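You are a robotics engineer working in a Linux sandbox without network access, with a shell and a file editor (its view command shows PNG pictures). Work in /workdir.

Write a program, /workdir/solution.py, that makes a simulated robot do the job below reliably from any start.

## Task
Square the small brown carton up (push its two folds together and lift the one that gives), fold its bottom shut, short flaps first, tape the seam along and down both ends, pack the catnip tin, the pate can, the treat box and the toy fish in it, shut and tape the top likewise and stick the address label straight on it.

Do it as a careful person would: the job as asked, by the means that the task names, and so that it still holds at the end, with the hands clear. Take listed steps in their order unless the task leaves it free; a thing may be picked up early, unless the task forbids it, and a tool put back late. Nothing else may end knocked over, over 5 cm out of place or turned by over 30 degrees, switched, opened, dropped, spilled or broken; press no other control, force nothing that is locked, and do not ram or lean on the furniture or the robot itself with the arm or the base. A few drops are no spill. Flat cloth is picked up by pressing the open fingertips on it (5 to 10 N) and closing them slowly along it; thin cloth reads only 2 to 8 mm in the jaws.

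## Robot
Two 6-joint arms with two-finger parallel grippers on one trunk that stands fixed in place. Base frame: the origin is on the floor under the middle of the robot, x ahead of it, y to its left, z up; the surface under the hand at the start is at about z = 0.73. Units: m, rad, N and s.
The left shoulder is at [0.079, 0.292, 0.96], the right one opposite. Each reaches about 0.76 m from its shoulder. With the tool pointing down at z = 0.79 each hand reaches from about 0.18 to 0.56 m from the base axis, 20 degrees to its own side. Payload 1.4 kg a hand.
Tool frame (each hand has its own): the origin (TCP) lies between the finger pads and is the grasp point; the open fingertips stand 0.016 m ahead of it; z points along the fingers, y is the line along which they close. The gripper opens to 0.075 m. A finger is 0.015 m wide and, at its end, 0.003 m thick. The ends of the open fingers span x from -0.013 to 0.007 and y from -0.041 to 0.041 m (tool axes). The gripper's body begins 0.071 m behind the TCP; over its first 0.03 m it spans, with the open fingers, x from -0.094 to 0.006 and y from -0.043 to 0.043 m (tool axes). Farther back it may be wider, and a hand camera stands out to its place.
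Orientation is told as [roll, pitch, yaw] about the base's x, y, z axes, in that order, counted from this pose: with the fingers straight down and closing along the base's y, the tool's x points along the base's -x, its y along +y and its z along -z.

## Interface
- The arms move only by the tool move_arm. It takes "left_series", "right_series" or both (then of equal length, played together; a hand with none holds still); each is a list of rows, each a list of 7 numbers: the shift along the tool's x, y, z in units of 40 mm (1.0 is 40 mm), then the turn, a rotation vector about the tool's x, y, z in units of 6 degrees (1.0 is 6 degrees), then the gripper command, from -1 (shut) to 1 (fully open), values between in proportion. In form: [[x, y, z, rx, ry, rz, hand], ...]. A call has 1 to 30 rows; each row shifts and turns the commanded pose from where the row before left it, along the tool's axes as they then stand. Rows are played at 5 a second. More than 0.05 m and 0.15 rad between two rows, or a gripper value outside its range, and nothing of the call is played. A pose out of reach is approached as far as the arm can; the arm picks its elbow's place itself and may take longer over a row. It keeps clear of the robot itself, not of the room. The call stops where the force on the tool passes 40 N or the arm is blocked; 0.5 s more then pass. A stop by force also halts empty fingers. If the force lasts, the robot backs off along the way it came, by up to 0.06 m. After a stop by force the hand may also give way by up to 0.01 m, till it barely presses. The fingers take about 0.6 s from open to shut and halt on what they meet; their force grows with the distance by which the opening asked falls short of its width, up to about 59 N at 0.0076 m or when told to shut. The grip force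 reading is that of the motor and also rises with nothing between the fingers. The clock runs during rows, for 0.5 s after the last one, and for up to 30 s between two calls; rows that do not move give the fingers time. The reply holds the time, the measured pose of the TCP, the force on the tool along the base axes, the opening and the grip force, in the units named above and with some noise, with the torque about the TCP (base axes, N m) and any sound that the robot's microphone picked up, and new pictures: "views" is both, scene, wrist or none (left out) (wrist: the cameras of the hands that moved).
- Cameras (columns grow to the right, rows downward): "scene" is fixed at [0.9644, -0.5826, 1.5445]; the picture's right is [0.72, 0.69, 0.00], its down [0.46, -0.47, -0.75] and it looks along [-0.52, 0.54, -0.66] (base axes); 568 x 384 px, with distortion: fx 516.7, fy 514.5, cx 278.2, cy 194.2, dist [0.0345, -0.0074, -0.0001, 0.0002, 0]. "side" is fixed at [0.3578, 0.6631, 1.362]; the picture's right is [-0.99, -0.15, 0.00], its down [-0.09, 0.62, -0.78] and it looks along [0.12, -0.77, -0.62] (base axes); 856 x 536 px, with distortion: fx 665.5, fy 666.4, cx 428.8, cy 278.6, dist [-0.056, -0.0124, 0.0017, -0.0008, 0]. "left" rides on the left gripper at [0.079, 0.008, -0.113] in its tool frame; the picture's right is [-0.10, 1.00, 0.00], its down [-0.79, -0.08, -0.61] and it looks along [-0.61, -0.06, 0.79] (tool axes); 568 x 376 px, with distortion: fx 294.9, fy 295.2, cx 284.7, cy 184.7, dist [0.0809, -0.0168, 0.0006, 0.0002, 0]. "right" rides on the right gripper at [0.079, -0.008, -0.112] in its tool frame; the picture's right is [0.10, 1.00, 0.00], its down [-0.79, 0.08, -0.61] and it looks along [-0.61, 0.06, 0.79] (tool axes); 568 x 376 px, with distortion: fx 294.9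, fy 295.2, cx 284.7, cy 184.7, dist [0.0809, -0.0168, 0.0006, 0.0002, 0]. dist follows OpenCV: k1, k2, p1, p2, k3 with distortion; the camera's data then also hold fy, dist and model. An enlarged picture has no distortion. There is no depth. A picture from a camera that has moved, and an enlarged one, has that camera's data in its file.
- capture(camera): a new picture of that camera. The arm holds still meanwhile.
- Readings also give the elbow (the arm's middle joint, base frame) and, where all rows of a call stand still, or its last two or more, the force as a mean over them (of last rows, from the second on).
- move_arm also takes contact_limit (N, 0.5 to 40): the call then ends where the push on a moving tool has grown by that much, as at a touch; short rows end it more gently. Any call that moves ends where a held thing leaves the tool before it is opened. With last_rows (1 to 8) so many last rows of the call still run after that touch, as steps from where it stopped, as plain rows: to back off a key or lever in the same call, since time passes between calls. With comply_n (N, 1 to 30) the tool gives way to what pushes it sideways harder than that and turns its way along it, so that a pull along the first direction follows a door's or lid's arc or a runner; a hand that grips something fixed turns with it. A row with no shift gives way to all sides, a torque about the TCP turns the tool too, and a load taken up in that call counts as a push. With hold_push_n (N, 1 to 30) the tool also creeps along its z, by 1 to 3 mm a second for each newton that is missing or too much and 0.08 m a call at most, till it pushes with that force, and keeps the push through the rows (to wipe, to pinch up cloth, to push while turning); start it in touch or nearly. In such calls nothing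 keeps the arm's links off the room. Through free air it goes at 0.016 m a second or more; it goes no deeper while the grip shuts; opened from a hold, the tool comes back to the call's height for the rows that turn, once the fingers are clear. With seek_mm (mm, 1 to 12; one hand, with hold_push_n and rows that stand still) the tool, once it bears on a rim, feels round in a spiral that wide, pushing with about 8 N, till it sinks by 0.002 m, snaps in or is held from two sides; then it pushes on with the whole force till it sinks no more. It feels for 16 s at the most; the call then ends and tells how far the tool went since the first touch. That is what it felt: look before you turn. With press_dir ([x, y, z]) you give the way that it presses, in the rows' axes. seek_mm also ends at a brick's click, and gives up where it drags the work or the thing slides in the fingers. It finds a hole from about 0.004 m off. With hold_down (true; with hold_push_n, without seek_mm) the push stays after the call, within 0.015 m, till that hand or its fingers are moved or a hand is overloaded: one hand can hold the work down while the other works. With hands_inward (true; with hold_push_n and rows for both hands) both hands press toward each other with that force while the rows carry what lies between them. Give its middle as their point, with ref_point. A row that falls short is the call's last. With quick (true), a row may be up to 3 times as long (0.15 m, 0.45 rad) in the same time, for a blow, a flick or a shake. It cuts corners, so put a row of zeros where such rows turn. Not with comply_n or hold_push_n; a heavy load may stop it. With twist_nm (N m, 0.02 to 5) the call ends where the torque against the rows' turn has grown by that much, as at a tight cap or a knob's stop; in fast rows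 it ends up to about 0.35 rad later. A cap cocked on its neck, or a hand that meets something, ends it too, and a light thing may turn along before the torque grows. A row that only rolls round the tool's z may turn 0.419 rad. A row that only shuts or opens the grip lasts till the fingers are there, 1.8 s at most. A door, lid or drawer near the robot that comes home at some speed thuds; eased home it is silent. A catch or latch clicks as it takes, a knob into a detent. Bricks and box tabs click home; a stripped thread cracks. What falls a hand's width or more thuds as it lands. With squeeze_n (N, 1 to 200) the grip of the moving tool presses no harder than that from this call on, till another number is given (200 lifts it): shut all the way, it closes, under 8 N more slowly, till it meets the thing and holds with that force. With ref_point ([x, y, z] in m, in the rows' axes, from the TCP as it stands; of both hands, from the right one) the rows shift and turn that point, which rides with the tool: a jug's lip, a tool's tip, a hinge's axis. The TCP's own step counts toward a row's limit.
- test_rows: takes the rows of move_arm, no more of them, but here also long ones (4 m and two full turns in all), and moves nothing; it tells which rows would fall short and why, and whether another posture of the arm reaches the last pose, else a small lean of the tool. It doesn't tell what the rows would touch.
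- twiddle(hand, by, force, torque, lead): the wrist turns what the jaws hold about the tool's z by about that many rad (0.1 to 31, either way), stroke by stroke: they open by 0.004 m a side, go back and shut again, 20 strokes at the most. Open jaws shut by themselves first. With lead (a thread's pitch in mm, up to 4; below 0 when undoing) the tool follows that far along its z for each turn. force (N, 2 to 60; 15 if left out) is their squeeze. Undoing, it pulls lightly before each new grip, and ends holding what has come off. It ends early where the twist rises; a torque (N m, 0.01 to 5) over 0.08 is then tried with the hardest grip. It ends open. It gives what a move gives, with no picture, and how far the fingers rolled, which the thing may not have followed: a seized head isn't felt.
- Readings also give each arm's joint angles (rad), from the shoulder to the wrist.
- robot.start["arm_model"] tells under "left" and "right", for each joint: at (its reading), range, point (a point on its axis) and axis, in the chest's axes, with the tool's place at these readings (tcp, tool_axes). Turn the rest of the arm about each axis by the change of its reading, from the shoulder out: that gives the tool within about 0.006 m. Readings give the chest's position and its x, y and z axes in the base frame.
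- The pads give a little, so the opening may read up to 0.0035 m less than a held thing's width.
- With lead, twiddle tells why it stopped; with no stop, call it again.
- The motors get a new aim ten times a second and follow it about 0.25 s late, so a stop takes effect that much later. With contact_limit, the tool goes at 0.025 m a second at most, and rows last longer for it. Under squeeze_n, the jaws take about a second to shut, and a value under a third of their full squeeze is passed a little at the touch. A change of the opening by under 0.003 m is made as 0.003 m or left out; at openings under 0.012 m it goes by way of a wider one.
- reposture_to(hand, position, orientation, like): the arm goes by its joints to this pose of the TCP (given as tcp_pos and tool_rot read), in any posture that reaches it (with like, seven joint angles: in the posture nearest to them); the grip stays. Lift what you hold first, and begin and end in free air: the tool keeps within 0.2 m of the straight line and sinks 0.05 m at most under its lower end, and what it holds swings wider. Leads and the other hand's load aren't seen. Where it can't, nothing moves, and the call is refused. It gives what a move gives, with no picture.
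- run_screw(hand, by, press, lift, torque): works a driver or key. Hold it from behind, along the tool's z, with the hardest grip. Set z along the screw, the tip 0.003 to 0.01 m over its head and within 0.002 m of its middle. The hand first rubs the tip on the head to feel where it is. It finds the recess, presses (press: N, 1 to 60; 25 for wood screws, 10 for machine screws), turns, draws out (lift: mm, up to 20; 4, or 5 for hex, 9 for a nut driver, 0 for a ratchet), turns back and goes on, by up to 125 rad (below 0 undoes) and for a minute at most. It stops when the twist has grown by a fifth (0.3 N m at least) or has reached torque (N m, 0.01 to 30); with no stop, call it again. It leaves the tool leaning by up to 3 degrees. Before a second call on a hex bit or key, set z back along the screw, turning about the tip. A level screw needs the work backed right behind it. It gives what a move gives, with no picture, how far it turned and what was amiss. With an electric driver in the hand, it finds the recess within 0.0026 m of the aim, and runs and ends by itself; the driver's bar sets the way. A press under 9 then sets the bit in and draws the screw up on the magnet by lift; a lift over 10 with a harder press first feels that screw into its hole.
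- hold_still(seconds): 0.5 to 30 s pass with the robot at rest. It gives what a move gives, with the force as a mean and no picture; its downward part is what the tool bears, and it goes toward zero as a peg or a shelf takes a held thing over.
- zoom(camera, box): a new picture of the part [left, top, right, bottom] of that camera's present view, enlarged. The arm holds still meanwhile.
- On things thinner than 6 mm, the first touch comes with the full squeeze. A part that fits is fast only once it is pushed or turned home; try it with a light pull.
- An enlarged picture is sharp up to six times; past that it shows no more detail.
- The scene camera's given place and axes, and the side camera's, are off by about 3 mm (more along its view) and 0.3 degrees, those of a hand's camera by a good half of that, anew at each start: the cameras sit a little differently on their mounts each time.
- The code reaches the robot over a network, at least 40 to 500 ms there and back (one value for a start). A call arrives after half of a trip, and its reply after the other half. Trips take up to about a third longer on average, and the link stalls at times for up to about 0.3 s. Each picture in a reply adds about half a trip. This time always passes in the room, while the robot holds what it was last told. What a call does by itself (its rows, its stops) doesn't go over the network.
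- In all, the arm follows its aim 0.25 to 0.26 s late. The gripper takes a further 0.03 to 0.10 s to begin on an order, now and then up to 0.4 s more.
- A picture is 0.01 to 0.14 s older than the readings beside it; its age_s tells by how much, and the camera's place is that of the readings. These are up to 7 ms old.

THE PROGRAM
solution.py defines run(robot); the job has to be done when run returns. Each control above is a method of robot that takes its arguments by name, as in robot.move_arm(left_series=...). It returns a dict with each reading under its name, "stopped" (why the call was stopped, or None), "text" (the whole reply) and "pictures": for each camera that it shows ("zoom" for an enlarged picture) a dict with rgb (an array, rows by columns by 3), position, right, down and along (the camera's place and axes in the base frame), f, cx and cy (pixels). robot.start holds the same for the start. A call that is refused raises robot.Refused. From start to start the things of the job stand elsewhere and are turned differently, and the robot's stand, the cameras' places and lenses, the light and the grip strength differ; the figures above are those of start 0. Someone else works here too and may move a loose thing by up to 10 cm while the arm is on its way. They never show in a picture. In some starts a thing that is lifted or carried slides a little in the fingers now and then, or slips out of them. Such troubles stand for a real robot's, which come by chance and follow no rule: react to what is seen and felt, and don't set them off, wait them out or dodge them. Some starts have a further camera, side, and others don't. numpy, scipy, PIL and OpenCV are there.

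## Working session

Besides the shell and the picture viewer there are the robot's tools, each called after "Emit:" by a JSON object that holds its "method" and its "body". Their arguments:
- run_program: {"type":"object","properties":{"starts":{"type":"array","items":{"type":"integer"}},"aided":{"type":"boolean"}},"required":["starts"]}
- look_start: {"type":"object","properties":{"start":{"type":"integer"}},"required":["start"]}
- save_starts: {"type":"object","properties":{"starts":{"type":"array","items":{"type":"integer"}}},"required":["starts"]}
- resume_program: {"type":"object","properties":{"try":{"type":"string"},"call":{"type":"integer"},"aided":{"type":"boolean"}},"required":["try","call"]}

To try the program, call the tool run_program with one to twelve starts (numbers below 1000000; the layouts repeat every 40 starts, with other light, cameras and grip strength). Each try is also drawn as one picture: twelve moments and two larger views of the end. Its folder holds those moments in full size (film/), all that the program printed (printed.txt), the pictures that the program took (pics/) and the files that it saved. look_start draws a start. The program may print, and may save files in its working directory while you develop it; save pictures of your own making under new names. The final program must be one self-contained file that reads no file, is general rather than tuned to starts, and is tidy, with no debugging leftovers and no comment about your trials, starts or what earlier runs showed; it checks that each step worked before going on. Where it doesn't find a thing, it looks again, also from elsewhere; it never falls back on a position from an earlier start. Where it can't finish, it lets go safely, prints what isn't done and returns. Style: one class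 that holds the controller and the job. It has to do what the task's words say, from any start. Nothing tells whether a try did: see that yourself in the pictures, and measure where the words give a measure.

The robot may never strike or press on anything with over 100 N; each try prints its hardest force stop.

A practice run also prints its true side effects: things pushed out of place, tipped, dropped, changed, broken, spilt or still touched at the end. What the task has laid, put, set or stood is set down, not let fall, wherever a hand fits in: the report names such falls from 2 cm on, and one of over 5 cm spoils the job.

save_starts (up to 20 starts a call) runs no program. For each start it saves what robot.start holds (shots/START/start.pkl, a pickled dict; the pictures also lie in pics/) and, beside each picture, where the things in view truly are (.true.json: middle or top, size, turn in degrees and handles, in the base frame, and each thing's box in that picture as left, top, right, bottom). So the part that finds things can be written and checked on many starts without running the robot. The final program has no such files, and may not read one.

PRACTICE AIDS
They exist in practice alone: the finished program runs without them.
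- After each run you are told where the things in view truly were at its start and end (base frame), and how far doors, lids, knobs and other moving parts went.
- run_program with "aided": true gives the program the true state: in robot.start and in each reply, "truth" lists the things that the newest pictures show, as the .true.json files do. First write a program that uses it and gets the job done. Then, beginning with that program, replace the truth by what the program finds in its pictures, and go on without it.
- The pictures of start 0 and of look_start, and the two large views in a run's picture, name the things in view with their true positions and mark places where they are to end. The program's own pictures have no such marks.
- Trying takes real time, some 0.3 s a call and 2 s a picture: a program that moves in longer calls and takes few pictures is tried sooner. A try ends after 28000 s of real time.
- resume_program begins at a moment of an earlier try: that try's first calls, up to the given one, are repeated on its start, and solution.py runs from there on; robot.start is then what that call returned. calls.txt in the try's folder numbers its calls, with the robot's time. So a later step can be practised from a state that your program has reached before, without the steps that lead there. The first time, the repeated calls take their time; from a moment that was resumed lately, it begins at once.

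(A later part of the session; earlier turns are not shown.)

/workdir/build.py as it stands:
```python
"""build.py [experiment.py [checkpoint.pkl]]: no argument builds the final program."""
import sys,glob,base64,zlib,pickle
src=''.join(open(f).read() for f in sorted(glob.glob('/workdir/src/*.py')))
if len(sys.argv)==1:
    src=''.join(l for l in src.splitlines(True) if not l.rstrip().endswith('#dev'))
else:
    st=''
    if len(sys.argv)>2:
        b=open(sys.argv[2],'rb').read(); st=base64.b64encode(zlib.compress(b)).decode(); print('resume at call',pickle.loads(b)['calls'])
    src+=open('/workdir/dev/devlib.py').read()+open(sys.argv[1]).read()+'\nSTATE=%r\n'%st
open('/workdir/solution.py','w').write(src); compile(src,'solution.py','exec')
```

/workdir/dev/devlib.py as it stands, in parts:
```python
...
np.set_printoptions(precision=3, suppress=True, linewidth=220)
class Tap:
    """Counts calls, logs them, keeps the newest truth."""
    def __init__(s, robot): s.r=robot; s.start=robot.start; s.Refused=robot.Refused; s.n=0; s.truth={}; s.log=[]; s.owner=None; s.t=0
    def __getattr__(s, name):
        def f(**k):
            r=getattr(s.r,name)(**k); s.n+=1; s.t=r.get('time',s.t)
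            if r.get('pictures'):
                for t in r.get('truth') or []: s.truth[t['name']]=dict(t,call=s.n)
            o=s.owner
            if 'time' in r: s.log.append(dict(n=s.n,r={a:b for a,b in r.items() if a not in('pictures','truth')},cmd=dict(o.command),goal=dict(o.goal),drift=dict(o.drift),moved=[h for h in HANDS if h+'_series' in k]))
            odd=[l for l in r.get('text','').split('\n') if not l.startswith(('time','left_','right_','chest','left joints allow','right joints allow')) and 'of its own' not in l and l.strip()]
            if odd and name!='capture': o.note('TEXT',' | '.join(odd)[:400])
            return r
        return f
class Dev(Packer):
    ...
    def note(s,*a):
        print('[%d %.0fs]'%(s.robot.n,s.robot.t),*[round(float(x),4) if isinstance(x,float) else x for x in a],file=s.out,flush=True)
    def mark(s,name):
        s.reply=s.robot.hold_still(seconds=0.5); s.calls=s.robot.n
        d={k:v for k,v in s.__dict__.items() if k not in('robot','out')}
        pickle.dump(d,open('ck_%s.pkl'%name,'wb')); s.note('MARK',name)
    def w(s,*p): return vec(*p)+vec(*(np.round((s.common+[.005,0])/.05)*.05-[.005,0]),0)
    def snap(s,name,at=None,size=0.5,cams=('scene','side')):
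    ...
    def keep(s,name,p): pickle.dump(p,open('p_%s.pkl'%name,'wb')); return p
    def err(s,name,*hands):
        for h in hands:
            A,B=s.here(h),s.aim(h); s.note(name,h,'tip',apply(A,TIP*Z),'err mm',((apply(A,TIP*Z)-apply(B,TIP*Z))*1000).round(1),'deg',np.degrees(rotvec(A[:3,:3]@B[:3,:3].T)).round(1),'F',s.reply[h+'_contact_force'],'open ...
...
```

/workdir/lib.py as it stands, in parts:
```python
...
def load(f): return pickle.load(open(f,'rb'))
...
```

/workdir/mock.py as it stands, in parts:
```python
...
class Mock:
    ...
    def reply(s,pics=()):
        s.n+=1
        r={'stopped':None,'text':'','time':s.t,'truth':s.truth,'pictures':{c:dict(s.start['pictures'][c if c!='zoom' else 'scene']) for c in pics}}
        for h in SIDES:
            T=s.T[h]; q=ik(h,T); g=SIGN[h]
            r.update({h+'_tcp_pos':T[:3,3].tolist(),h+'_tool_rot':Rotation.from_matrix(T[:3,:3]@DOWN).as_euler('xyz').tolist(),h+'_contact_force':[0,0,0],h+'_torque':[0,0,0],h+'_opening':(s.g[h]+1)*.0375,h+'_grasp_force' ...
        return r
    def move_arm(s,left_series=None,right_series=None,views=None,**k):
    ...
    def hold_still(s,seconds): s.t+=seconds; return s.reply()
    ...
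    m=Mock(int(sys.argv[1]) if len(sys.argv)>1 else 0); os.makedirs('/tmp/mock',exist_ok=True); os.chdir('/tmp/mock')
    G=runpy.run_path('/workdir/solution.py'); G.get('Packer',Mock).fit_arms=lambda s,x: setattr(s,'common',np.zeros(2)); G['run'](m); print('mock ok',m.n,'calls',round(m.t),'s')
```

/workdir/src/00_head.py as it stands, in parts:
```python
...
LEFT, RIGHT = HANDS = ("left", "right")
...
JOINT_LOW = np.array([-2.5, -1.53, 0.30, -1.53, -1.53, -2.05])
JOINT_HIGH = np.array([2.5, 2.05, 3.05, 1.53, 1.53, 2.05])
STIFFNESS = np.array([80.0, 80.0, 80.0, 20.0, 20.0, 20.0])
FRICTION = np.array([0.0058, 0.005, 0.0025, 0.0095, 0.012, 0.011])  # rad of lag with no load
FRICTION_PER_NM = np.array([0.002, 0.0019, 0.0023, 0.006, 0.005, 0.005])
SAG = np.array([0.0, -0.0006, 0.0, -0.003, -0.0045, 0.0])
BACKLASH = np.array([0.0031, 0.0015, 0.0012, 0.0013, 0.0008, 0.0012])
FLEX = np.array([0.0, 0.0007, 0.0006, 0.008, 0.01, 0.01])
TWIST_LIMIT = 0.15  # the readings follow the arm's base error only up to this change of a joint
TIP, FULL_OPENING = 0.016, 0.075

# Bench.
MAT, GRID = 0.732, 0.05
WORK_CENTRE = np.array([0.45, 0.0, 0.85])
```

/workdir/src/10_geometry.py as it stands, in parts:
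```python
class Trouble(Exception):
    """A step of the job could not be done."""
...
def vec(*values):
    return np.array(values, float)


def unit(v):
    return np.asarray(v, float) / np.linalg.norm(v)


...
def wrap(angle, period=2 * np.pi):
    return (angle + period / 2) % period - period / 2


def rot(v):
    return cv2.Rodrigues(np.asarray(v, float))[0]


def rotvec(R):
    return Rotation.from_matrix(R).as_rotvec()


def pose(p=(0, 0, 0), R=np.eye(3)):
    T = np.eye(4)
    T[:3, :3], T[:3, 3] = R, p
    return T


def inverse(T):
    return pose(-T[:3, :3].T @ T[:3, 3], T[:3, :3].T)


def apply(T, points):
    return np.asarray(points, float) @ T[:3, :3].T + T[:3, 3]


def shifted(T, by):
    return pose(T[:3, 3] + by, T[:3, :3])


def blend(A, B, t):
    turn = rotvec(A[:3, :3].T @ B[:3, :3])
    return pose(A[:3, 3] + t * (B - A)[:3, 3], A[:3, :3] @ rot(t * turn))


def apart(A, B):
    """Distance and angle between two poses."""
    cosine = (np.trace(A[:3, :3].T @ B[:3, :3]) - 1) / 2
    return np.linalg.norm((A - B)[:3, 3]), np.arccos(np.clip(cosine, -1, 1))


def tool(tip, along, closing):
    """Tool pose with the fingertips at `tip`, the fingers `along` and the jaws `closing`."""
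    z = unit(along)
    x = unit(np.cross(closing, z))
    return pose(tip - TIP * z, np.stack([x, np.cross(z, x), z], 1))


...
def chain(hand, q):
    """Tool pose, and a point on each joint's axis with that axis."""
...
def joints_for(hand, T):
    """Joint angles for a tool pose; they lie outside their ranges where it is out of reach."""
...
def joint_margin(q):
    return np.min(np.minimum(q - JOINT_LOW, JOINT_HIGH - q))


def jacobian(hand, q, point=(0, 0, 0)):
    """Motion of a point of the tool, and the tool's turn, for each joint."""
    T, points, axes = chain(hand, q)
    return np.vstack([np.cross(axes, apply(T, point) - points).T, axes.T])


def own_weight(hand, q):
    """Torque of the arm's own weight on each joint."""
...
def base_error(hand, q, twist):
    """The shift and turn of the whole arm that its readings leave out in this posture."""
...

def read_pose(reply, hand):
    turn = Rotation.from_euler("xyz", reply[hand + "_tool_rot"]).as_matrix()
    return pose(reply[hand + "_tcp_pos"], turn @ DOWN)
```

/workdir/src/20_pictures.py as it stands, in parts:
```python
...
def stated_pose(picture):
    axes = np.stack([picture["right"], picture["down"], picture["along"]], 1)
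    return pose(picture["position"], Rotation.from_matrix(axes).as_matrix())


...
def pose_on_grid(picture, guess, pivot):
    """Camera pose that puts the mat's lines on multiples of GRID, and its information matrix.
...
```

```bash
cd /workdir && cat dev/a5.py dev/a6.py dev/a7.py dev/a8.py dev/e2.py lib.py geo.py; ls runs runs/008*
```

```text
import sys; sys.path.insert(0,'/workdir')
from lib import *
np.set_printoptions(precision=1)
D=load('dev/cal2.pkl')
def jac(h,q):
    T,P,A=chain(h,q); return np.vstack([np.cross(A,T[:3,3]-P).T,A.T])
def dls(h,q,c,lam,w):
    J=jac(h,q)*vec(1,1,1,w,w,w)[:,None]; return J.T@np.linalg.solve(J@J.T+lam**2*np.eye(6),np.r_[c,0,0,0])
def m_dls(h,q,x): return chain(h,q+x[:6]+dls(h,q,x[6:9],.04+x[9],.5+10*x[10]))[0]
def m_dls_true(h,q,x):
    t=q+x[:6]
    for _ in range(3): t=q+x[:6]+dls(h,t,x[6:9],.04+x[9],.5+10*x[10])
    return chain(h,t)[0]
def m_lin(h,q,x): return chain(h,q+x[:6]+x[6:42].reshape(6,6)@(q-vec(0,.5,1.6,1,0,0)))[0]
def m_shift_scale(h,q,x): return shifted(chain(h,q+x[:6]+x[9:15]*(q-vec(0,.5,1.6,1,0,0)))[0],x[6:9])
def m_shift_sin(h,q,x): return shifted(chain(h,q+x[:6]+x[9:15]*np.sin(q)+x[15:21]*np.cos(q))[0],x[6:9])
def m_fade(h,q,x):
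    sm=np.linalg.svd(jac(h,q+x[:6]),compute_uv=False)[-1]
    return shifted(chain(h,q+x[:6])[0],x[6:9]*np.clip((sm-.02-x[9])/(.07+x[10]),0,1))
for h,L in D.items():
    Q=np.array([joints_for(h,l['T']) for l in L]); Q=np.array([q+FLEX*own_weight(h,q)-BACKLASH*l['S'] for q,l in zip(Q,L)])
    for f,n in ((m_dls,11),(m_dls_true,11),(m_shift_scale,15),(m_shift_sin,21),(m_fade,11),(m_lin,42)):
        def res(x,raw=False):
            M=pose(x[:3],rot(x[3:6])); o=[]
            for l,q in zip(L,Q):
                Tt=l['Ct']@inverse(l['C'])@l['T']@M; T=f(h,q,x[8:])
                o.append(np.r_[wrap(Tt[:3,3]+np.r_[x[6:8],0]-T[:3,3],.05),.2*rotvec(Tt[:3,:3]@T[:3,:3].T)])
            return np.array(o) if raw else np.r_[np.ravel(o),x[:6]*.3,x[6:]*.005]
        x0=np.zeros(8+n); x0[6]=.005; x0[8:17]=vec(4,-8,3,90,-10,-35,22,-2,-4)/1000 if h=='left' else vec(1,-5,-7,-58,-18,-4,-15,-3,0)/1000
        if f is m_lin: x0[9:11]=(.085,-.1) if h=='left' else (-.055,.06); x0[14:]=0
        x=least_squares(res,x0,loss='soft_l1',f_scale=.002,max_nfev=15).x
        print(h,f.__name__,'res',res(x,True).std(0)*1000,'max',abs(res(x,True)).max()*1000//1,x[:19]*1000)
import sys; sys.path.insert(0,'/workdir')
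from lib import *
np.set_printoptions(precision=1)
D=load('dev/cal2.pkl')
def jac(h,q):
    T,P,A=chain(h,q); return np.vstack([np.cross(A,T[:3,3]-P).T,A.T])
im=np.full((1000,1500,3),255,np.uint8)
for k,(h,L) in enumerate(D.items()):
    Q=np.array([joints_for(h,l['T']) for l in L]); Q=np.array([q-BACKLASH*l['S'] for q,l in zip(Q,L)]); G=np.array([own_weight(h,q) for q in Q])
    def res(x,raw=False):
        M=pose(x[:3],rot(x[3:6])); o=[]
        for l,q,g in zip(L,Q,G):
            Tt=l['Ct']@inverse(l['C'])@l['T']@M; T=shifted(chain(h,q+x[6:12]+g*x[15:21])[0],x[12:15])
            o.append(np.r_[wrap((Tt-T)[:3,3]+[.005*SIGN[h],0,0],.05)-[.005*SIGN[h],0,0],.2*rotvec(Tt[:3,:3]@T[:3,:3].T)])
        return np.array(o) if raw else np.r_[np.ravel(np.array(o)[Q[:,2]>1.5]),x[:6]*.3,x[6:15]*.005,x[15:]*.1]
    x0=np.zeros(21); x0[6:15]=vec(4,-8,3,90,-10,-35,17,-2,-4)/1000 if h=='left' else vec(1,-5,-7,-58,-18,-4,-20,-3,0)/1000
    x=least_squares(res,x0,loss='soft_l1',f_scale=.002,max_nfev=15).x; R=res(x,True); print(h,x*1000,R[Q[:,2]>1.5].std(0)*1000)
    o=np.argsort(Q[:,2])
    for i in o[:14]:
        l=L[i]; M=pose(x[:3],rot(x[3:6])); Tt=l['Ct']@inverse(l['C'])@l['T']@M
        print(Q[i],'res',R[i]*1000,'as dq',(np.linalg.solve(jac(h,Q[i]),R[i]*[1,1,1,5,5,5])*1000).round(),'raw',wrap((Tt-l['T'])[:3,3],.05)*1000)
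    raw=np.array([wrap((l['Ct']@inverse(l['C'])@l['T']@M-l['T'])[:3,3],.05) for l in L])
    F=[Q[:,2]/2.6,(Q[:,1]+.5)/1.8,np.array([l['T'][0,3] for l in L])/.7,(Q[:,1:4].sum(1)-1.8)/1.8,(Q[:,4]+1.5)/3]
    for j,f in enumerate(F):
        for r,A in enumerate((R,raw)):
            y0=125+250*(2*k+r); cv2.line(im,(300*j,y0),(300*j+280,y0),(0,0,0))
            for c in range(3):
                for a,b in zip(f,A[:,c]): cv2.circle(im,(int(300*j+280*a),int(y0-b*6000)),2,[(0,0,255),(0,160,0),(255,0,0)][c],-1)
cv2.imwrite('pics/m.png',im)
import sys; sys.path.insert(0,'/workdir')
from lib import *
np.set_printoptions(precision=1)
D=load('dev/cal2.pkl')
def jac(h,q):
    T,P,A=chain(h,q); return np.vstack([np.cross(A,T[:3,3]-P).T,A.T])
for h,L in D.items():
    Q=np.array([joints_for(h,l['T']) for l in L]); Q=np.array([q-BACKLASH*l['S'] for q,l in zip(Q,L)]); G=np.array([own_weight(h,q) for q in Q])
    Qt=[]
    for l in L:
        Tt=l['Ct']@inverse(l['C'])@l['T']; Tt[:3,3]=l['T'][:3,3]+wrap((Tt-l['T'])[:3,3]+[.005,.003,0],.05); Qt.append(joints_for(h,Tt))
    for name,QJ,norm in (('read max',Q,lambda d:abs(d[:3]).max()),('read 2',Q,lambda d:np.linalg.norm(d)),('true max3',Qt,lambda d:abs(d[:3]).max()),('true max',Qt,lambda d:abs(d).max()),('true 2',Qt,lambda d:np.linalg.norm(d))):
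        Ji=[np.linalg.inv(jac(h,q)) for q in QJ]
        def res(x,raw=False):
            M=pose(x[:3],rot(x[3:6])); o=[];S=[]
            for l,q,g,ji in zip(L,Q,G,Ji):
                Tt=l['Ct']@inverse(l['C'])@l['T']@M; T=chain(h,q+x[6:12]+g*x[15:21])[0]
                c=np.r_[x[21:24]+np.cross(x[24:27],T[:3,3]-vec(.45,.1*SIGN[h],.85)),x[24:27]]; s=min(1,x[27]/norm(ji@c)); S.append(s)
                T=pose(T[:3,3]+x[12:15]+(s-1)*c[:3]+np.cross(x[24:27],T[:3,3]-vec(.45,.1*SIGN[h],.85)),rot(s*c[3:])@T[:3,:3])
                o.append(np.r_[wrap((Tt-T)[:3,3],.05),.2*rotvec(Tt[:3,:3]@T[:3,:3].T)])
            return (np.array(o),S) if raw else np.r_[np.ravel(o),x[:6]*.3,x[6:15]*.005,x[15:21]*.1,x[21:27]*.01]
        x0=np.zeros(28); x0[6:15]=vec(4,-8,3,90,-10,-35,17,-2,-4)/1000 if h=='left' else vec(1,-5,-7,-58,-18,-4,-20,-3,0)/1000
        x0[21:24]=(.03,.01,.005) if h=='left' else (-.009,0,.01); x0[27]=.15 if 'max' in name else .22
        x=least_squares(res,x0,loss='soft_l1',f_scale=.002,max_nfev=12).x; R,S=res(x,True); print(h,name,R.std(0)*1000,abs(R).max()*1000//.1,'smin %.2f'%min(S),'\n    ',x[6:]*1000)
import sys; sys.path.insert(0,'/workdir')
from lib import *
np.set_printoptions(precision=1)
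for L in (load('runs/006_start0/log.pkl')+load('runs/008_start0/log.pkl')[:30],load('runs/006_start13/log.pkl')):
  for h in HANDS:
    Q=np.array([joints_for(h,read_pose(l['r'],h)) for l in L]); C=np.array([joints_for(h,l['cmd'][h]) for l in L]); S=C-np.array([l['q0'][h] for l in L]); G=np.array([own_weight(h,q) for q in Q]); o=''
    for j in range(5):
        m=abs(S[:,j])>.1; d=np.sign(S[m,j]); A=np.c_[d,d*abs(G[m,j]),G[m,j],d*0+1]; y=(C-Q)[m,j]*1000
        c=np.linalg.solve(A.T@A+np.diag([0,1,1,3]),A.T@y); o+=' %s %.1f |'%(c,np.std(A@c-y))
    print(h,o)
print(G.mean(0),G.std(0))
def experiment(s):
    try: s.keep('survey',s.calibrate())
    except Trouble: s.common=np.zeros(2)
    s.mark('cal')
    s.opening[LEFT]=.075
    # gun close-ups: camera straight above
    for i,(x,y) in enumerate(((.62,.31),(.5,.34),(.40,.33))):
        T=s.viewpoint(LEFT,vec(x-(.04 if i==0 else 0),y,.98 if i==0 else 1.04),vec(x,y,.76)); s.note(s.margin(LEFT,T))
        s.swing(left=T); s.err('swing',LEFT); s.settle(LEFT); s.err('settled',LEFT)
        p=s.keep('gun%d'%i,s.look(LEFT)); u,v=project(p,vec(x,y,.77)); r=60 if i==0 else 130
        z=s.robot.zoom(camera=LEFT,box=[int(u-r),int(max(v-r*.66,0)),int(u+r),int(v+r*.66)])['pictures']['zoom']; s.keep('gunz%d'%i,dict(z,pose=p['pose']))
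    # gripper seen by the other hand
    s.opening[LEFT]=.075
    for i,a in enumerate((0,1.57)):
        s.swing(left=pose((.42,.25,.88),rot(a*Z)@DOWN),right=pose((.42,-.08,.92),rot(.6*X)@rot(1.57*Z)@DOWN)); s.err('swing',*HANDS); s.settle(*HANDS); s.err('settled',*HANDS)
        s.keep('hand%d'%i,dict(s.look(RIGHT),tool=s.here(LEFT)))
    # does reposture_to set the command absolutely?
    for i in range(3):
        T=shifted(s.command[RIGHT],vec(0,-.002 if i else -.06,0))
        s.reply=s.robot.reposture_to(hand=RIGHT,position=T[:3,3].tolist(),orientation=Rotation.from_matrix(T[:3,:3]@DOWN).as_euler('xyz').tolist())
        s.command[RIGHT]=T; s.goal[RIGHT]=s.joints(RIGHT); s.note('reposture',joints_for(RIGHT,T)-s.joints(RIGHT))
    # squaring
    A=s.w(.46,.245,MAT); H=s.w(.46,.035,MAT+.002)
    tl=lambda p,t: tool(p,(0,-np.sin(t),-np.cos(t)),X)
    tr=lambda p,t: tool(p,(0,np.sin(t),-np.cos(t)),-X)
    s.opening={LEFT:.06,RIGHT:.06}
    s.swing(left=tl(A+vec(0,.025,.1),.3),right=tr(H+vec(0,-.175,.1),.3)); s.err('swing',*HANDS)
    s.move(left=tl(A+vec(0,.022,.02),.3),right=tr(H+vec(0,-.172,.02),.3)); s.settle(*HANDS); s.err('over',*HANDS)
    s.move(.04,left=tl(A+vec(0,.022,.004),.3),right=tr(H+vec(0,-.172,.002),.3)); s.settle(*HANDS); s.err('down',*HANDS)
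    s.snap('down',(.46,.08,.78),.6); s.mark('down')
    s.move(.03,left=tl(A+vec(0,.008,.004),.3),right=tr(H+vec(0,-.156,.002),.3)); s.err('touch',*HANDS)
    for a in (10,20,35,50,65):
        t=np.radians(a)
        s.move(.04,left=tl(A+vec(0,.006,.004),.3),right=tr(H+vec(0,-.15*np.cos(t)-.002,.15*np.sin(t)-.006),.3)); s.err('push',*HANDS)
        s.snap('a%d'%a,(.46,.08,.78),.6,('scene',))
    s.move(.06,left=shifted(s.aim(LEFT),vec(0,.02,0)),right=shifted(s.aim(RIGHT),vec(0,-.1,.02)))
    s.snap('free',(.46,.08,.78),.6)
    s.robot.hold_still(seconds=10); s.snap('later',(.46,.08,.78),.6,('scene',))
import glob,pickle
exec(''.join(open(f).read() for f in sorted(glob.glob('/workdir/src/*.py'))))
from mont import mont
np.set_printoptions(precision=3,suppress=True,linewidth=220)
def load(f): return pickle.load(open(f,'rb'))
def plane_view(p,origin,u,v,size,res,tick=0.01):
    """picture of the plane origin+a*u+b*v (a right, b up), with tick marks"""
    a=np.arange(size[0],size[1],res); b=np.arange(size[3],size[2],-res)
    P=vec(*origin)+a[None,:,None]*vec(*u)+b[:,None,None]*vec(*v); uv=project(p,P).astype(np.float32)
    im=cv2.remap(p['rgb'][:,:,::-1].copy(),uv[...,0],uv[...,1],cv2.INTER_CUBIC)
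    if tick:
        for i in np.arange(np.ceil(size[0]/tick),size[1]/tick):
            for j in np.arange(np.ceil(size[2]/tick),size[3]/tick):
                c=(int(round((i*tick-size[0])/res)),int(round((size[3]-j*tick)/res))); cv2.circle(im,c,1 if (i%5 or j%5) else 3,(255,0,0),-1)
                if i%5==0 and j%5==0: cv2.putText(im,'%d,%d'%(round(i*tick*1000),round(j*tick*1000)),(c[0]+3,c[1]-3),0,.4,(255,255,255),1)
    return im
import json,glob,pickle,numpy as np,cv2
def loadpic(png):
    d=json.load(open(png[:-4]+'.json')); d['rgb']=cv2.imread(png)[:,:,::-1].copy()
    for k in ('position','right','down','along'): d[k]=np.array(d[k])
    return d
def project(p,P):
    R=np.array([p['right'],p['down'],p['along']]); X=(np.asarray(P,float)-p['position'])@R.T
    z=np.maximum(X[...,2],1e-3); x=X[...,0]/z; y=X[...,1]/z
    k=p.get('dist'); r2=x*x+y*y
    if k is not None:
        r2c=np.minimum(r2,2.0); g=1+k[0]*r2c+k[1]*r2c**2
        x,y=x*g+2*k[2]*x*y+k[3]*(r2+2*x*x), y*g+k[2]*(r2+2*y*y)+2*k[3]*x*y
    return np.stack([p['f']*x+p['cx'],p.get('fy',p['f'])*y+p['cy']],-1)
def ortho(p,z=0.732,x=(0.15,0.95),y=(-0.5,0.65),res=0.002):
    xs=np.arange(x[1],x[0],-res); ys=np.arange(y[1],y[0],-res)
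    X,Y=np.meshgrid(xs,ys,indexing='ij'); uv=project(p,np.stack([X,Y,X*0+z],-1)).astype(np.float32)
    return cv2.remap(p['rgb'][:,:,::-1].copy(),uv[...,0],uv[...,1],cv2.INTER_LINEAR)
def truth(s):
    T={}
    for f in glob.glob(f'shots/{s}/pics/*.true.json'):
        for t in json.load(open(f))['things']: T[t['name']]=t
    return T
def start(s): return pickle.load(open(f'shots/{s}/start.pkl','rb'))
runs:
003_start0
004_start0
005_start0
005_start27
006_start0
006_start13
007_start0
008_start0

runs/008_start0:
calls.txt
film
film.png
log.pkl
pics
printed.txt
solution.py
```

View /workdir/start0/pics/000_scene.png

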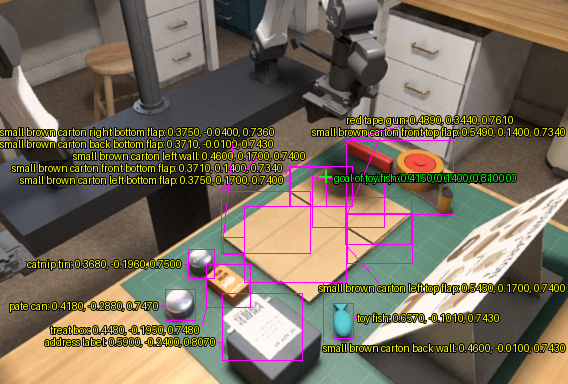

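View /workdir/start0/pics/000_side.png

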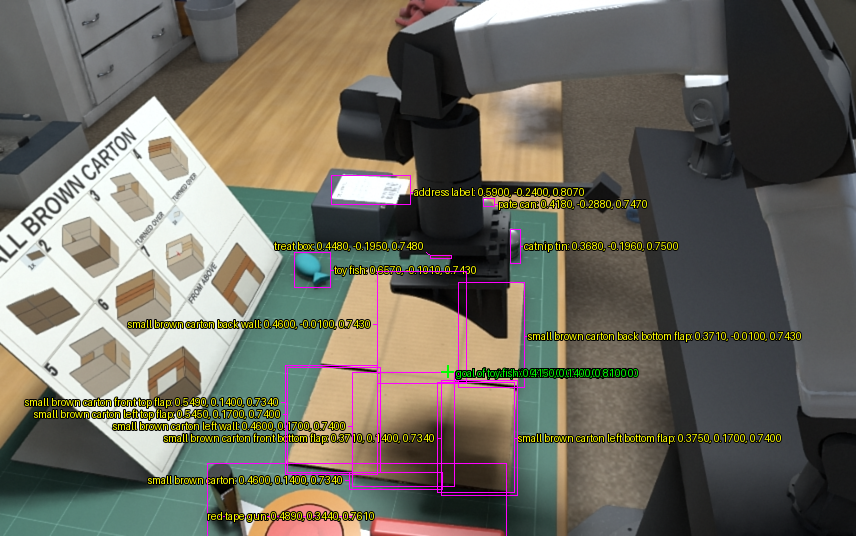

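```bash
cd /workdir && cat > src/50_control.py <<'EOF'


class Packer:
    """The controller of both arms and the job that they do."""

    def __init__(self, robot):
        self.robot = robot
        self.reply = robot.start
        self.command = {h: read_pose(self.reply, h) for h in HANDS}
        self.goal = {h: joints_for(h, self.command[h]) for h in HANDS}
        self.opening = {h: FULL_OPENING for h in HANDS}
        self.drift = {h: np.zeros(6) for h in HANDS}  # the way each joint last moved, -1 to 1
        self.trim = {h: np.zeros(6) for h in HANDS}
        self.load = {h: None for h in HANDS}  # weight held, and its place in the tool's frame
        self.push = {h: None for h in HANDS}  # force to exert, and its place in the tool's frame
        self.errors = {h: np.zeros(16) for h in HANDS}
        self.mount = {h: inverse(self.command[h]) @ stated_pose(self.reply["pictures"][h]) for h in HANDS}

    # ------------------------------------------------------------ where the hands are

    def joints(self, hand):
        return joints_for(hand, read_pose(self.reply, hand)) - BACKLASH * self.drift[hand]

    def here(self, hand):
        """Where the tool truly is."""
        return true_pose(hand, self.joints(hand), self.errors[hand])

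    def aim(self, hand):
        """Where the tool was last sent."""
        return true_pose(hand, self.goal[hand], self.errors[hand])

    def solve(self, hand, T):
        return true_joints(hand, T, self.errors[hand])

    def margin(self, hand, *poses):
        """How far the joints keep from their limits in all of these poses."""
        errors = self.errors[hand]
        return min(joint_margin(joints_for(hand, shifted(T, -errors[6:9] - errors[12:15])) - errors[:6]) for T in poses)

    # ------------------------------------------------------------ moving

    def lead(self, hand, q):
        """How far ahead of q the soft joints must be told to be: for their load, and for their friction."""
        weight, torque = own_weight(hand, q), np.zeros(6)
        for force, point in filter(None, (self.load[hand], self.push[hand])):
            torque += force @ jacobian(hand, q, point)[:3]
        return SAG * weight + torque / STIFFNESS, FRICTION + FRICTION_PER_NM * abs(weight + torque) + BACKLASH

    def order(self, hand, q):
        """The pose to command so that the joints come to rest at q."""
        step = q - self.goal[hand]
        drift = np.clip(self.drift[hand] + step / 0.004, -1, 1)
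        self.trim[hand] = self.trim[hand] * np.exp(-abs(step) / 0.3 - abs(drift - self.drift[hand]))
        self.goal[hand], self.drift[hand] = q, drift
        steady, friction = self.lead(hand, q)
        return chain(hand, np.clip(q + steady + 0.9 * friction * drift + self.trim[hand], JOINT_LOW, JOINT_HIGH))[0]

    def send(self, tracks, **options):
        """Play joint tracks of equal length, one entry a row."""
        rows = {h: [] for h in tracks}
        for entries in zip(*tracks.values()):
            orders = {h: self.order(h, q) for h, q in zip(tracks, entries)}
            parts = 1 + int(max(max(np.divide(apart(self.command[h], T), (0.048, 0.145))) for h, T in orders.items()))
            for hand, T in orders.items():
                begin = self.command[hand]
                for part in range(1, parts + 1):
                    reached = blend(begin, T, part / parts)
                    step = inverse(self.command[hand]) @ reached
                    grip = np.clip(2 * self.opening[hand] / FULL_OPENING - 1, -1, 1)
                    rows[hand].append(np.r_[step[:3, 3] / 0.04, rotvec(step[:3, :3]) / np.radians(6), grip].tolist())
                    self.command[hand] = reached
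        for first in range(0, len(next(iter(rows.values()))), 30):
            series = {h + "_series": r[first:first + 30] for h, r in rows.items()}
            self.reply = self.robot.move_arm(**series, **options)
            if self.reply["stopped"]:
                self.take_up(tracks)
                return False
        return True

    def take_up(self, hands):
        """Go on from where a stopped call has left the hands."""
        print("A move was stopped:", self.reply["stopped"])
        for hand in hands:
            self.drift[hand], self.trim[hand] = np.zeros(6), np.zeros(6)
            self.command[hand], self.goal[hand] = read_pose(self.reply, hand), self.joints(hand)

    def move(self, speed=0.12, **paths):
        """Take each named hand in straight lines through a pose or a list of poses, in step."""
        paths = {h: [self.aim(h)] + (p if isinstance(p, list) else [p]) for h, p in paths.items()}
        tracks = {h: [] for h in paths}
        for leg in range(len(next(iter(paths.values()))) - 1):
            length = max(max(np.multiply(apart(p[leg], p[leg + 1]), (1, 0.25))) for p in paths.values())
            count = max(1, int(np.ceil(length / (0.2 * speed) - 0.01)))
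            for hand, p in paths.items():
                tracks[hand] += [self.solve(hand, blend(p[leg], p[leg + 1], (i + 1) / count)) for i in range(count)]
        return self.send(tracks)

    def turn_joints(self, **ends):
        count = 2 + int(max(np.max(abs(q - self.goal[h])) for h, q in ends.items()) / 0.1)
        return self.send({h: np.linspace(self.goal[h], q, count + 1)[1:] for h, q in ends.items()})

    def swing(self, **targets):
        """Take each named hand to a pose by the straight way of its joints."""
        return self.turn_joints(**{h: self.solve(h, T) for h, T in targets.items()})

    def settle(self, *hands, point=TIP * Z, within=0.0015, tries=4):
        """Work off what friction has left between a point of each tool and its aim.

        Joints go on in their last direction where that will do, as turning one back is less exact.
        """
        scale = vec(1, 1, 1, 0.07, 0.07, 0.07)
        for _ in range(tries):
            late = []
            for hand in hands:
                here, aim, q = self.here(hand), self.aim(hand), self.joints(hand)
                error = scale * np.r_[apply(aim, point) - apply(here, point), rotvec(aim[:3, :3] @ here[:3, :3].T)]
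                if np.linalg.norm(error) < within:
                    continue
                way = np.where(self.drift[hand] < 0, -1.0, 1.0)
                J = scale[:, None] * jacobian(hand, q, point) * way
                steps = nnls(np.vstack([np.c_[J, -J], np.diag([0.03] * 6 + [0.12] * 6)]), np.r_[error, np.zeros(12)])[0]
                onward, back = np.minimum(steps[:6], 0.04), np.minimum(steps[6:], 0.04)
                turned = back > 0.0025
                self.trim[hand] = np.where(turned, q - self.goal[hand] - way * back, self.trim[hand] + way * onward)
                self.drift[hand] = np.where(turned, -way, np.where(onward > 0.001, way, self.drift[hand]))
                late.append(hand)
            if not late:
                return
            self.send({h: [self.goal[h]] for h in late})

    def grip(self, squeeze=200, **openings):
        """Set the jaws of each named hand and give them time."""
        self.opening.update(openings)
        self.send({h: [self.goal[h]] * 2 for h in openings}, squeeze_n=squeeze)

    # ------------------------------------------------------------ looking and calibrating

    def look(self, hand):
        """A picture of a hand's camera with its true pose."""
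        self.send({hand: [self.goal[hand]]}, views="wrist")
        return dict(self.reply["pictures"][hand], pose=self.here(hand) @ self.mount[hand], camera=hand)

    def viewpoint(self, hand, eye, target):
        """An easy tool pose that has the camera at `eye` and `target` in view beyond the fingers."""
        sight = unit(np.subtract(target, eye))
        poses = []
        for angle in np.arange(0, 2 * np.pi, 0.15):
            R = rot(angle * sight) @ tool(Z, sight, np.cross(sight, X + Z))[:3, :3] @ rot(0.35 * Y)
            poses.append(pose(eye - R @ self.mount[hand][:3, 3], R))
        return max(poses, key=lambda T: min(self.margin(hand, T), 0.25)
                   - 0.02 * np.linalg.norm(joints_for(hand, T) - self.goal[hand]))

    def calibrate(self):
        """Look over the bench from many postures and fit each arm's errors to the mat's grid."""
        self.opening = {h: 0.0 for h in HANDS}
        sights, pictures = {h: [] for h in HANDS}, []
        for posture in SURVEY:
            self.turn_joints(left=posture, right=posture * vec(-1, 1, 1, 1, -1, -1))
            for hand in HANDS:
                picture = self.look(hand)
                pictures.append((picture, hand, self.joints(hand)))
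                found = pose_on_grid(picture, picture["pose"], self.here(hand)[:3, 3])
                if found:
                    sights[hand].append((self.joints(hand), *found))
        self.sights = sights  #dev
        if min(map(len, sights.values())) < 4:
            raise Trouble("the mat's grid is not seen well enough to calibrate the arms")
        self.fit_arms(sights)
        return [dict(p, pose=true_pose(h, q, self.errors[h]) @ self.mount[h]) for p, h, q in pictures]

    def fit_arms(self, sights):
        slips = [(camera @ inverse(self.mount[h]) - chain(h, q)[0])[:2, 3] for h in HANDS for q, camera, _ in sights[h]]
        self.grid_shift = np.r_[np.angle(np.exp(2j * np.pi / GRID * np.array(slips)).sum(0)) * GRID / (2 * np.pi), 0]
        for hand in HANDS:
            self.errors[hand], self.mount[hand] = fit_arm(hand, sights[hand], self.mount[hand], self.grid_shift)
            self.note("calibration", hand, len(sights[hand]), (self.errors[hand] * 1000).round(), self.grid_shift, np.array([np.linalg.norm(wrap((true_pose(hand, q, self.errors[hand]) - c @ inverse(self.mount[hand]))[:3, 3], GRID)) * 1000 for q, c, _ in sights[hand]]).round(1))  #dev
EOF
python3 - <<'EOF'
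import re
p='/workdir/src/10_geometry.py'; s=open(p).read()
s=s.replace('''def read_pose(reply, hand):''','''def link_errors(hand, q, errors):
    return errors[:6] + FLEX * (1 + errors[15]) * own_weight(hand, q)


def true_pose(hand, q, errors):
    """Tool pose at joint readings q. The errors are joint offsets, base twist, shift and extra flex."""
    return pose(errors[12:15]) @ base_error(hand, q, errors[6:12]) @ chain(hand, q + link_errors(hand, q, errors))[0]


def true_joints(hand, T, errors):
    """Joint readings at which the tool truly has this pose."""
    T = shifted(T, -errors[12:15])
    q = joints_for(hand, shifted(T, -errors[6:9])) - errors[:6]
    for _ in range(3):
        q = joints_for(hand, inverse(base_error(hand, q, errors[6:12])) @ T) - link_errors(hand, q, errors)
    return q


def fit_arm(hand, sights, mount, grid_shift):
    """An arm's errors and its camera's mount, from joint readings with camera poses on the grid."""
    spread = np.r_[0.01, 0.015, 0.015, 0.07, 0.07, 0.07, [0.02] * 3, [0.012] * 3, 0.006, 0.006, 0.003, 0.3,
                   [0.0017] * 3, [0.003] * 3]
    usual = np.r_[np.zeros(12), grid_shift, np.zeros(7)]
    floor = np.diag([0.0025] * 3 + [0.0006] * 3) ** 2
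    weights = [np.linalg.inv(np.linalg.cholesky(np.linalg.inv(information) + floor)) for _, _, information in sights]

    def mounted(x):
        return pose(x[16:19]) @ mount @ pose(R=rot(x[19:]))

    def misfit(x, rough):
        rows = []
        for (q, camera, _), weight in zip(sights, weights):
            T = true_pose(hand, q, x)
            model = T @ mounted(x)
            turn, slip = rotvec(camera[:3, :3] @ model[:3, :3].T), (camera - model)[:3, 3]
            if rough:
                unread = (T - chain(hand, q)[0])[:3, 3] - grid_shift
                rows.append(np.r_[turn / 0.005, unread[:2] / 0.012, slip[2] / 0.002])
            else:
                rows.append(weight @ np.r_[turn, wrap(slip[:2], GRID), slip[2]])
        return np.r_[np.ravel(rows), (x - usual) / spread]

    x = usual
    for rough, loss in ((True, "soft_l1"), (False, "soft_l1"), (False, "cauchy")):
        x = least_squares(misfit, x, args=(rough,), loss=loss, f_scale=2, x_scale=spread, max_nfev=12).x
    return x[:16], mounted(x)


def read_pose(reply, hand):''')
open(p,'w').write(s)
p='/workdir/src/00_head.py'; s=open(p).read()
s=s.replace('''TIP, FULL_OPENING = 0.016, 0.075
''','''TIP, FULL_OPENING = 0.016, 0.075
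SURVEY = np.array([  # postures of the left arm for looking over the bench; the right arm mirrors them
    (-0.5, 0.7, 1.0, 1.4, 0.3, -0.4), (-0.3, 0.9, 0.6, 1.3, -0.5, -0.4), (-0.1, 0.0, 2.3, 0.3, -0.5, 0.5),
    (-0.2, -0.1, 2.4, 0.2, -0.2, 0.3), (-0.1, 0.5, 1.8, 0.1, -0.7, -0.8), (-0.1, 0.7, 1.4, 1.3, -1.1, -1.6),
    (0.3, 0.7, 1.5, 1.3, -1.0, -1.3), (0.2, 0.7, 1.3, 1.4, -0.4, -1.4), (-0.5, 0.9, 0.9, 1.4, 0.5, 1.5),
    (-0.4, 0.8, 0.9, 1.3, 0.2, 1.8), (-0.7, 0.2, 2.2, 0.6, 0.8, 1.6), (-0.7, 0.0, 2.5, 0.0, 0.5, 1.8)])
''')
open(p,'w').write(s)
p='/workdir/mock.py'; s=open(p).read()
s=s.replace("setattr(s,'common',np.zeros(2))","setattr(s,'grid_shift',np.zeros(3))")
open(p,'w').write(s)
p='/workdir/dev/devlib.py'; s=open(p).read()
s=re.sub(r"    def w\(s,\*p\).*\n","    def w(s,*p): return vec(*p)+np.round((s.grid_shift-OFF)/.05)*.05+OFF\n",s)
s=s.replace("class Tap:","OFF=vec(-.006,-.0045,0)\nclass Tap:")
open(p,'w').write(s)
EOF
cat > dev/t1.py <<'EOF'
import sys; sys.path.insert(0,'/workdir')
from lib import *
import time
pts=np.array([[0,0,.016],[.11,0,-.12],[-.094,0,-.071],[-.044,0,-.2]])
prev=SURVEY[0]
for q in SURVEY:
    P=np.array([apply(chain(LEFT,prev+t*(q-prev))[0],pts) for t in np.linspace(0,1,12)]).reshape(-1,3); prev=q
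    T=chain(LEFT,q)[0]
    print(q,'zmin %.3f ymin %.3f xmax %.3f'%(P[:,2].min(),P[:,1].min(),P[:,0].max()),T[:3,3],T[:3,2])
D=load('dev/cal2.pkl')
for h,L in D.items():
    S=[(joints_for(h,l['T'])-BACKLASH*l['S'],l['Ct'],np.eye(6)*1e7) for l in L]; M=inverse(L[0]['T'])@L[0]['C']
    t=time.time(); e,M2=fit_arm(h,S[::4],M,vec(-.003,-.003,0)); print(time.time()-t,len(S),(e*1000).round())
    R=np.array([wrap((true_pose(h,q,e)-c@inverse(M2))[:3,3],.05) for q,c,_ in S])*1000; print(R.std(0),abs(R).max(0))
    t=time.time(); print(max(abs(true_joints(h,true_pose(h,q,e),e)-q).max() for q,_,_ in S),(time.time()-t)/len(S))
EOF
python3 dev/t1.py
```

```text
[-0.5  0.7  1.   1.4  0.3 -0.4] zmin 0.935 ymin 0.079 xmax 0.516 [0.436 0.132 0.95 ] [ 0.177  0.24  -0.955]
[-0.3  0.9  0.6  1.3 -0.5 -0.4] zmin 0.933 ymin 0.053 xmax 0.593 [0.509 0.062 0.988] [ 0.139 -0.545 -0.827]
[-0.1  0.   2.3  0.3 -0.5  0.5] zmin 0.877 ymin 0.053 xmax 0.593 [0.38  0.206 0.889] [ 0.402 -0.522 -0.752]
[-0.2 -0.1  2.4  0.2 -0.2  0.3] zmin 0.874 ymin 0.196 xmax 0.407 [0.376 0.215 0.887] [ 0.535 -0.311 -0.785]
[-0.1  0.5  1.8  0.1 -0.7 -0.8] zmin 0.875 ymin 0.112 xmax 0.564 [0.513 0.123 0.919] [ 0.45  -0.693 -0.564]
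[-0.1  0.7  1.4  1.3 -1.1 -1.6] zmin 0.909 ymin 0.078 xmax 0.564 [0.446 0.092 0.983] [-0.204 -0.875 -0.439]
[ 0.3  0.7  1.5  1.3 -1.  -1.3] zmin 0.906 ymin 0.078 xmax 0.494 [0.459 0.253 0.95 ] [ 0.068 -0.86  -0.506]
[ 0.2  0.7  1.3  1.4 -0.4 -1.4] zmin 0.899 ymin 0.224 xmax 0.481 [0.45  0.272 0.913] [-0.153 -0.428 -0.89 ]
[-0.5  0.9  0.9  1.4  0.5  1.5] zmin 0.875 ymin 0.057 xmax 0.544 [0.524 0.181 0.928] [ 0.185  0.445 -0.876]
[-0.4  0.8  0.9  1.3  0.2  1.8] zmin 0.914 ymin 0.057 xmax 0.588 [0.552 0.173 0.947] [ 0.205  0.129 -0.97 ]
[-0.7  0.2  2.2  0.6  0.8  1.6] zmin 0.904 ymin 0.077 xmax 0.588 [0.39  0.218 0.922] [ 0.537  0.485 -0.69 ]
[-0.7  0.   2.5  0.   0.5  1.8] zmin 0.895 ymin 0.095 xmax 0.409 [0.397 0.169 0.91 ] [ 0.711  0.028 -0.703]
2.948889970779419 64 [-12.  -3.  12.  93.  -9. -37.  31.   8.   1.  -3. -11.  14.  -6.  -5.  -1. -26.]
[0.78  0.632 0.792] [2.836 2.263 1.917]
0.01174993377605027 0.0011471286416053772
3.803305149078369 64 [   2.   13.  -21.  -37.  -14.    1.  -11.    1.   10.   -1.  -18.    2.   -6.   -5.   -8. -268.]
[0.638 1.008 0.856] [1.714 3.733 3.054]
0.009443004413486222 0.0011001825332641602
```

```bash
cd /workdir && python3 - <<'EOF'
p='/workdir/src/50_control.py'; s=open(p).read()
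s=s.replace('''        for posture in SURVEY:
            self.turn_joints(left=posture, right=posture * vec(-1, 1, 1, 1, -1, -1))''','''        for left, right in zip(SURVEY, SURVEY[::-1] * vec(-1, 1, 1, 1, -1, -1)):
            self.turn_joints(left=left, right=right)''')
open(p,'w').write(s)
EOF
sed -i 's/max_nfev=12/max_nfev=30/' src/10_geometry.py; python3 dev/t1.py | tail -6; python3 dev/a7.py | grep -A1 "read max"
```

```text
4.628976583480835 64 [-12.  -3.  12.  93.  -9. -37.  31.   8.   1.  -3. -11.  14.  -6.  -5.  -1. -26.]
[0.78  0.632 0.792] [2.836 2.263 1.917]
0.011749935008954382 0.0011735856533050537
3.8234925270080566 64 [   2.   13.  -21.  -37.  -14.    1.  -11.    1.   10.   -1.  -18.    2.   -6.   -5.   -8. -268.]
[0.638 1.008 0.856] [1.714 3.733 3.054]
0.009443004413486222 0.0011278390884399414
left read max [0.6 0.6 0.6 0.5 0.5 0.3] 22.0 smin 0.34 
     [-14.9   0.   14.4  94.1 -12.1 -37.8  25.2   4.7   0.9   0.    0.7  -0.3  10.9  14.    0.   32.8   8.8   3.6  -1.8 -14.4  17.8 164. ]
--
right read max [0.6 0.7 0.6 0.4 0.5 0.2] 23.0 smin 0.33 
     [  4.1  10.7 -11.9 -48.9 -13.9   0.1 -16.9  -4.4   6.1   0.    0.7   1.    5.4   8.8   0.   -9.3   1.    8.   -0.6 -18.1  -0.  132.2]
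```

```bash
cd /workdir && cat > dev/e3.py <<'EOF'
def experiment(s):
    if not STATE:
        try: s.keep('survey',s.calibrate())
        except Trouble: s.grid_shift=np.zeros(3)
        s.keep('sights',s.sights); s.sights=None
        s.mark('cal')
    A=s.w(.46,.245,MAT); H=s.w(.46,.035,MAT+.002)
    tl=lambda p,t: tool(p,(0,-np.sin(t),-np.cos(t)),Y)
    tr=lambda p,t: tool(p,(0,np.sin(t),-np.cos(t)),-X)
    s.opening={LEFT:.0,RIGHT:.06}
    s.swing(left=tl(A+vec(0,.02,.1),.5),right=tr(H+vec(0,-.178,.1),.4)); s.err('swing',*HANDS)
    s.move(left=tl(A+vec(0,.015,.02),.5),right=tr(H+vec(0,-.175,.02),.4)); s.err('over',*HANDS); s.settle(*HANDS); s.err('settled',*HANDS)
    s.move(.04,left=tl(A+vec(0,.012,.0),.5),right=tr(H+vec(0,-.172,.002),.4)); s.err('down',*HANDS)
    s.move(.03,left=tl(A+vec(0,.002,.0),.5),right=tr(H+vec(0,-.162,.002),.4)); s.err('touch',*HANDS)
    s.snap('touch',(.46,.08,.78),.6); s.mark('touch')
    for a in (2,10,20,35,50,70,90):
        t=np.radians(a); pre=.025*max(0,1-a/45)
        s.move(.04,right=tr(H+vec(0,-.15*np.cos(t)-.012+pre,max(0,.15*np.sin(t)-.006-a*.0002)),.4)); s.err('push',*HANDS)
        s.snap('a%d'%a,(.46,.08,.78),.6,('scene',))
    s.mark('square')
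    s.move(.06,right=shifted(s.aim(RIGHT),vec(0,-.12,.03)))
    s.snap('free',(.46,.08,.78),.6)
    s.robot.hold_still(seconds=10); s.snap('later',(.46,.08,.78),.6,('scene',))
EOF
python3 build.py dev/e3.py && python3 mock.py && tail -3 /tmp/mock/notes.txt
```

```text
mock ok 72 calls 109 s
[67 96s] MARK square
[70 99s] SNAP free red tape gun[0.489, 0.344, 0.761] y2.0 t0 [0.46, 0.14, 0.734] y-90.0 t0 bb=0 bw=178 fb=0 ft=0 lb=0 lt=0 lw=2 rb=-0
[72 109s] SNAP later red tape gun[0.489, 0.344, 0.761] y2.0 t0 [0.46, 0.14, 0.734] y-90.0 t0 bb=0 bw=178 fb=0 ft=0 lb=0 lt=0 lw=2 rb=-0
```

Emit:
{"method": "run_program", "body": {"starts": [0], "aided": true}}

```text
start 0: the program ran to its end; ended at 112 s after 69 calls; force stops 0; side effects: kitten carton left is still touched; picture: runs/009_start0/film.png
truly, at the start (base frame, m): small brown carton middle [0.46, 0.14, 0.734], turned -90.0 degrees; catnip tin middle [0.368, -0.196, 0.75], turned 91.0 degrees; small brown carton inside top [0.415, 0.14, 0.81], turned -90.0 degrees; pate can middle [0.418, -0.288, 0.747], turned -147.0 degrees; treat box middle [0.448, -0.195, 0.748], turned -87.0 degrees; toy fish middle [0.657, -0.101, 0.743], turned -46.0 degrees; address label middle [0.59, -0.24, 0.807], turned -90.0 degrees; small brown carton left bottom flap middle [0.375, 0.17, 0.74], turned to 0.0 degrees (shut 90.0, open 0.0); small brown carton front bottom flap middle [0.371, 0.14, 0.734], turned to 0.0 degrees (shut 90.0, open 0.0); small brown carton left wall middle [0.46, 0.17, 0.74], turned to 2.0 degrees (shut 90.0, open 0.0); small brown carton back bottom flap middle [0.371, -0.01, 0.743], turned to 0.0 degrees (shut 90.0, open 0.0); small brown carton left top flap middle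 [0.545, 0.17, 0.74], turned to 0.0 degrees (shut 90.0, open 0.0); small brown carton front top flap middle [0.549, 0.14, 0.734], turned to 0.0 degrees (shut 90.0, open 0.0); small brown carton back wall middle [0.46, -0.01, 0.743], turned to 178.0 degrees (shut 90.0, open 0.0); small brown carton right bottom flap middle [0.375, -0.04, 0.736], turned to -0.0 degrees (shut 90.0, open 0.0); red tape gun middle [0.489, 0.344, 0.761], turned 2.0 degrees
truly, at the end (base frame, m): small brown carton middle [0.461, 0.141, 0.734], turned -91.0 degrees; catnip tin middle [0.368, -0.196, 0.75], turned 91.0 degrees; small brown carton inside top [0.417, 0.142, 0.81], turned -91.0 degrees; pate can middle [0.418, -0.288, 0.747], turned -147.0 degrees; treat box middle [0.448, -0.195, 0.748], turned -87.0 degrees; toy fish middle [0.657, -0.101, 0.743], turned -46.0 degrees; address label middle [0.59, -0.24, 0.807], turned -90.0 degrees; small brown carton left wall middle [0.462, 0.171, 0.74], turned to 2.0 degrees (shut 90.0, open 0.0); red tape gun middle [0.489, 0.344, 0.761], turned 2.0 degrees; small brown carton left bottom flap middle [0.377, 0.173, 0.74], turned to 0.0 degrees (shut 90.0, open 0.0); small brown carton left top flap middle [0.547, 0.169, 0.74], turned to 0.0 degrees (shut 90.0, open 0.0); small brown carton front bottom flap middle [0.372, 0.143, 0.734], turned to -0.0 degrees (shut 90.0, open 0.0); small brown carton front top flap middle [0.55, 0.139, 0.734], turned to 0.0 degrees (shut 90.0, open 0.0); small brown carton right wall middle [0.457, -0.039, 0.736], turned to 2.0 degrees (shut 90.0, open 0.0); small brown carton back wall middle [0.458, -0.009, 0.743], turned to 178.0 degrees (shut 90.0, open 0.0); small brown carton right top flap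 middle [0.542, -0.041, 0.736], turned to -0.0 degrees (shut 90.0, open 0.0)
truly, parts that move: small brown carton left bottom flap turns from 90 (shut) to 0 (open) degrees: 0 at the start, 0 to 0 on the way, 0 at the end; small brown carton front bottom flap turns from 90 (shut) to 0 (open) degrees: 0 at the start, 0 to 0 on the way, -0 at the end; small brown carton left wall turns from 90 (shut) to 0 (open) degrees: 2 at the start, 2 to 2 on the way, 2 at the end; small brown carton back bottom flap turns from 90 (shut) to 0 (open) degrees: 0 at the start, 0 to 0 on the way, 0 at the end; small brown carton left top flap turns from 90 (shut) to 0 (open) degrees: 0 at the start, 0 to 0 on the way, 0 at the end; small brown carton front top flap turns from 90 (shut) to 0 (open) degrees: 0 at the start, 0 to 0 on the way, 0 at the end; small brown carton back wall turns from 90 (shut) to 0 (open) degrees: 178 at the start, 178 to 178 on the way, 178 at the end; small brown carton right bottom flap turns from 90 (shut) to 0 (open) degrees: -0 at the start, -0 to -0 on the way, -0 at the end
```

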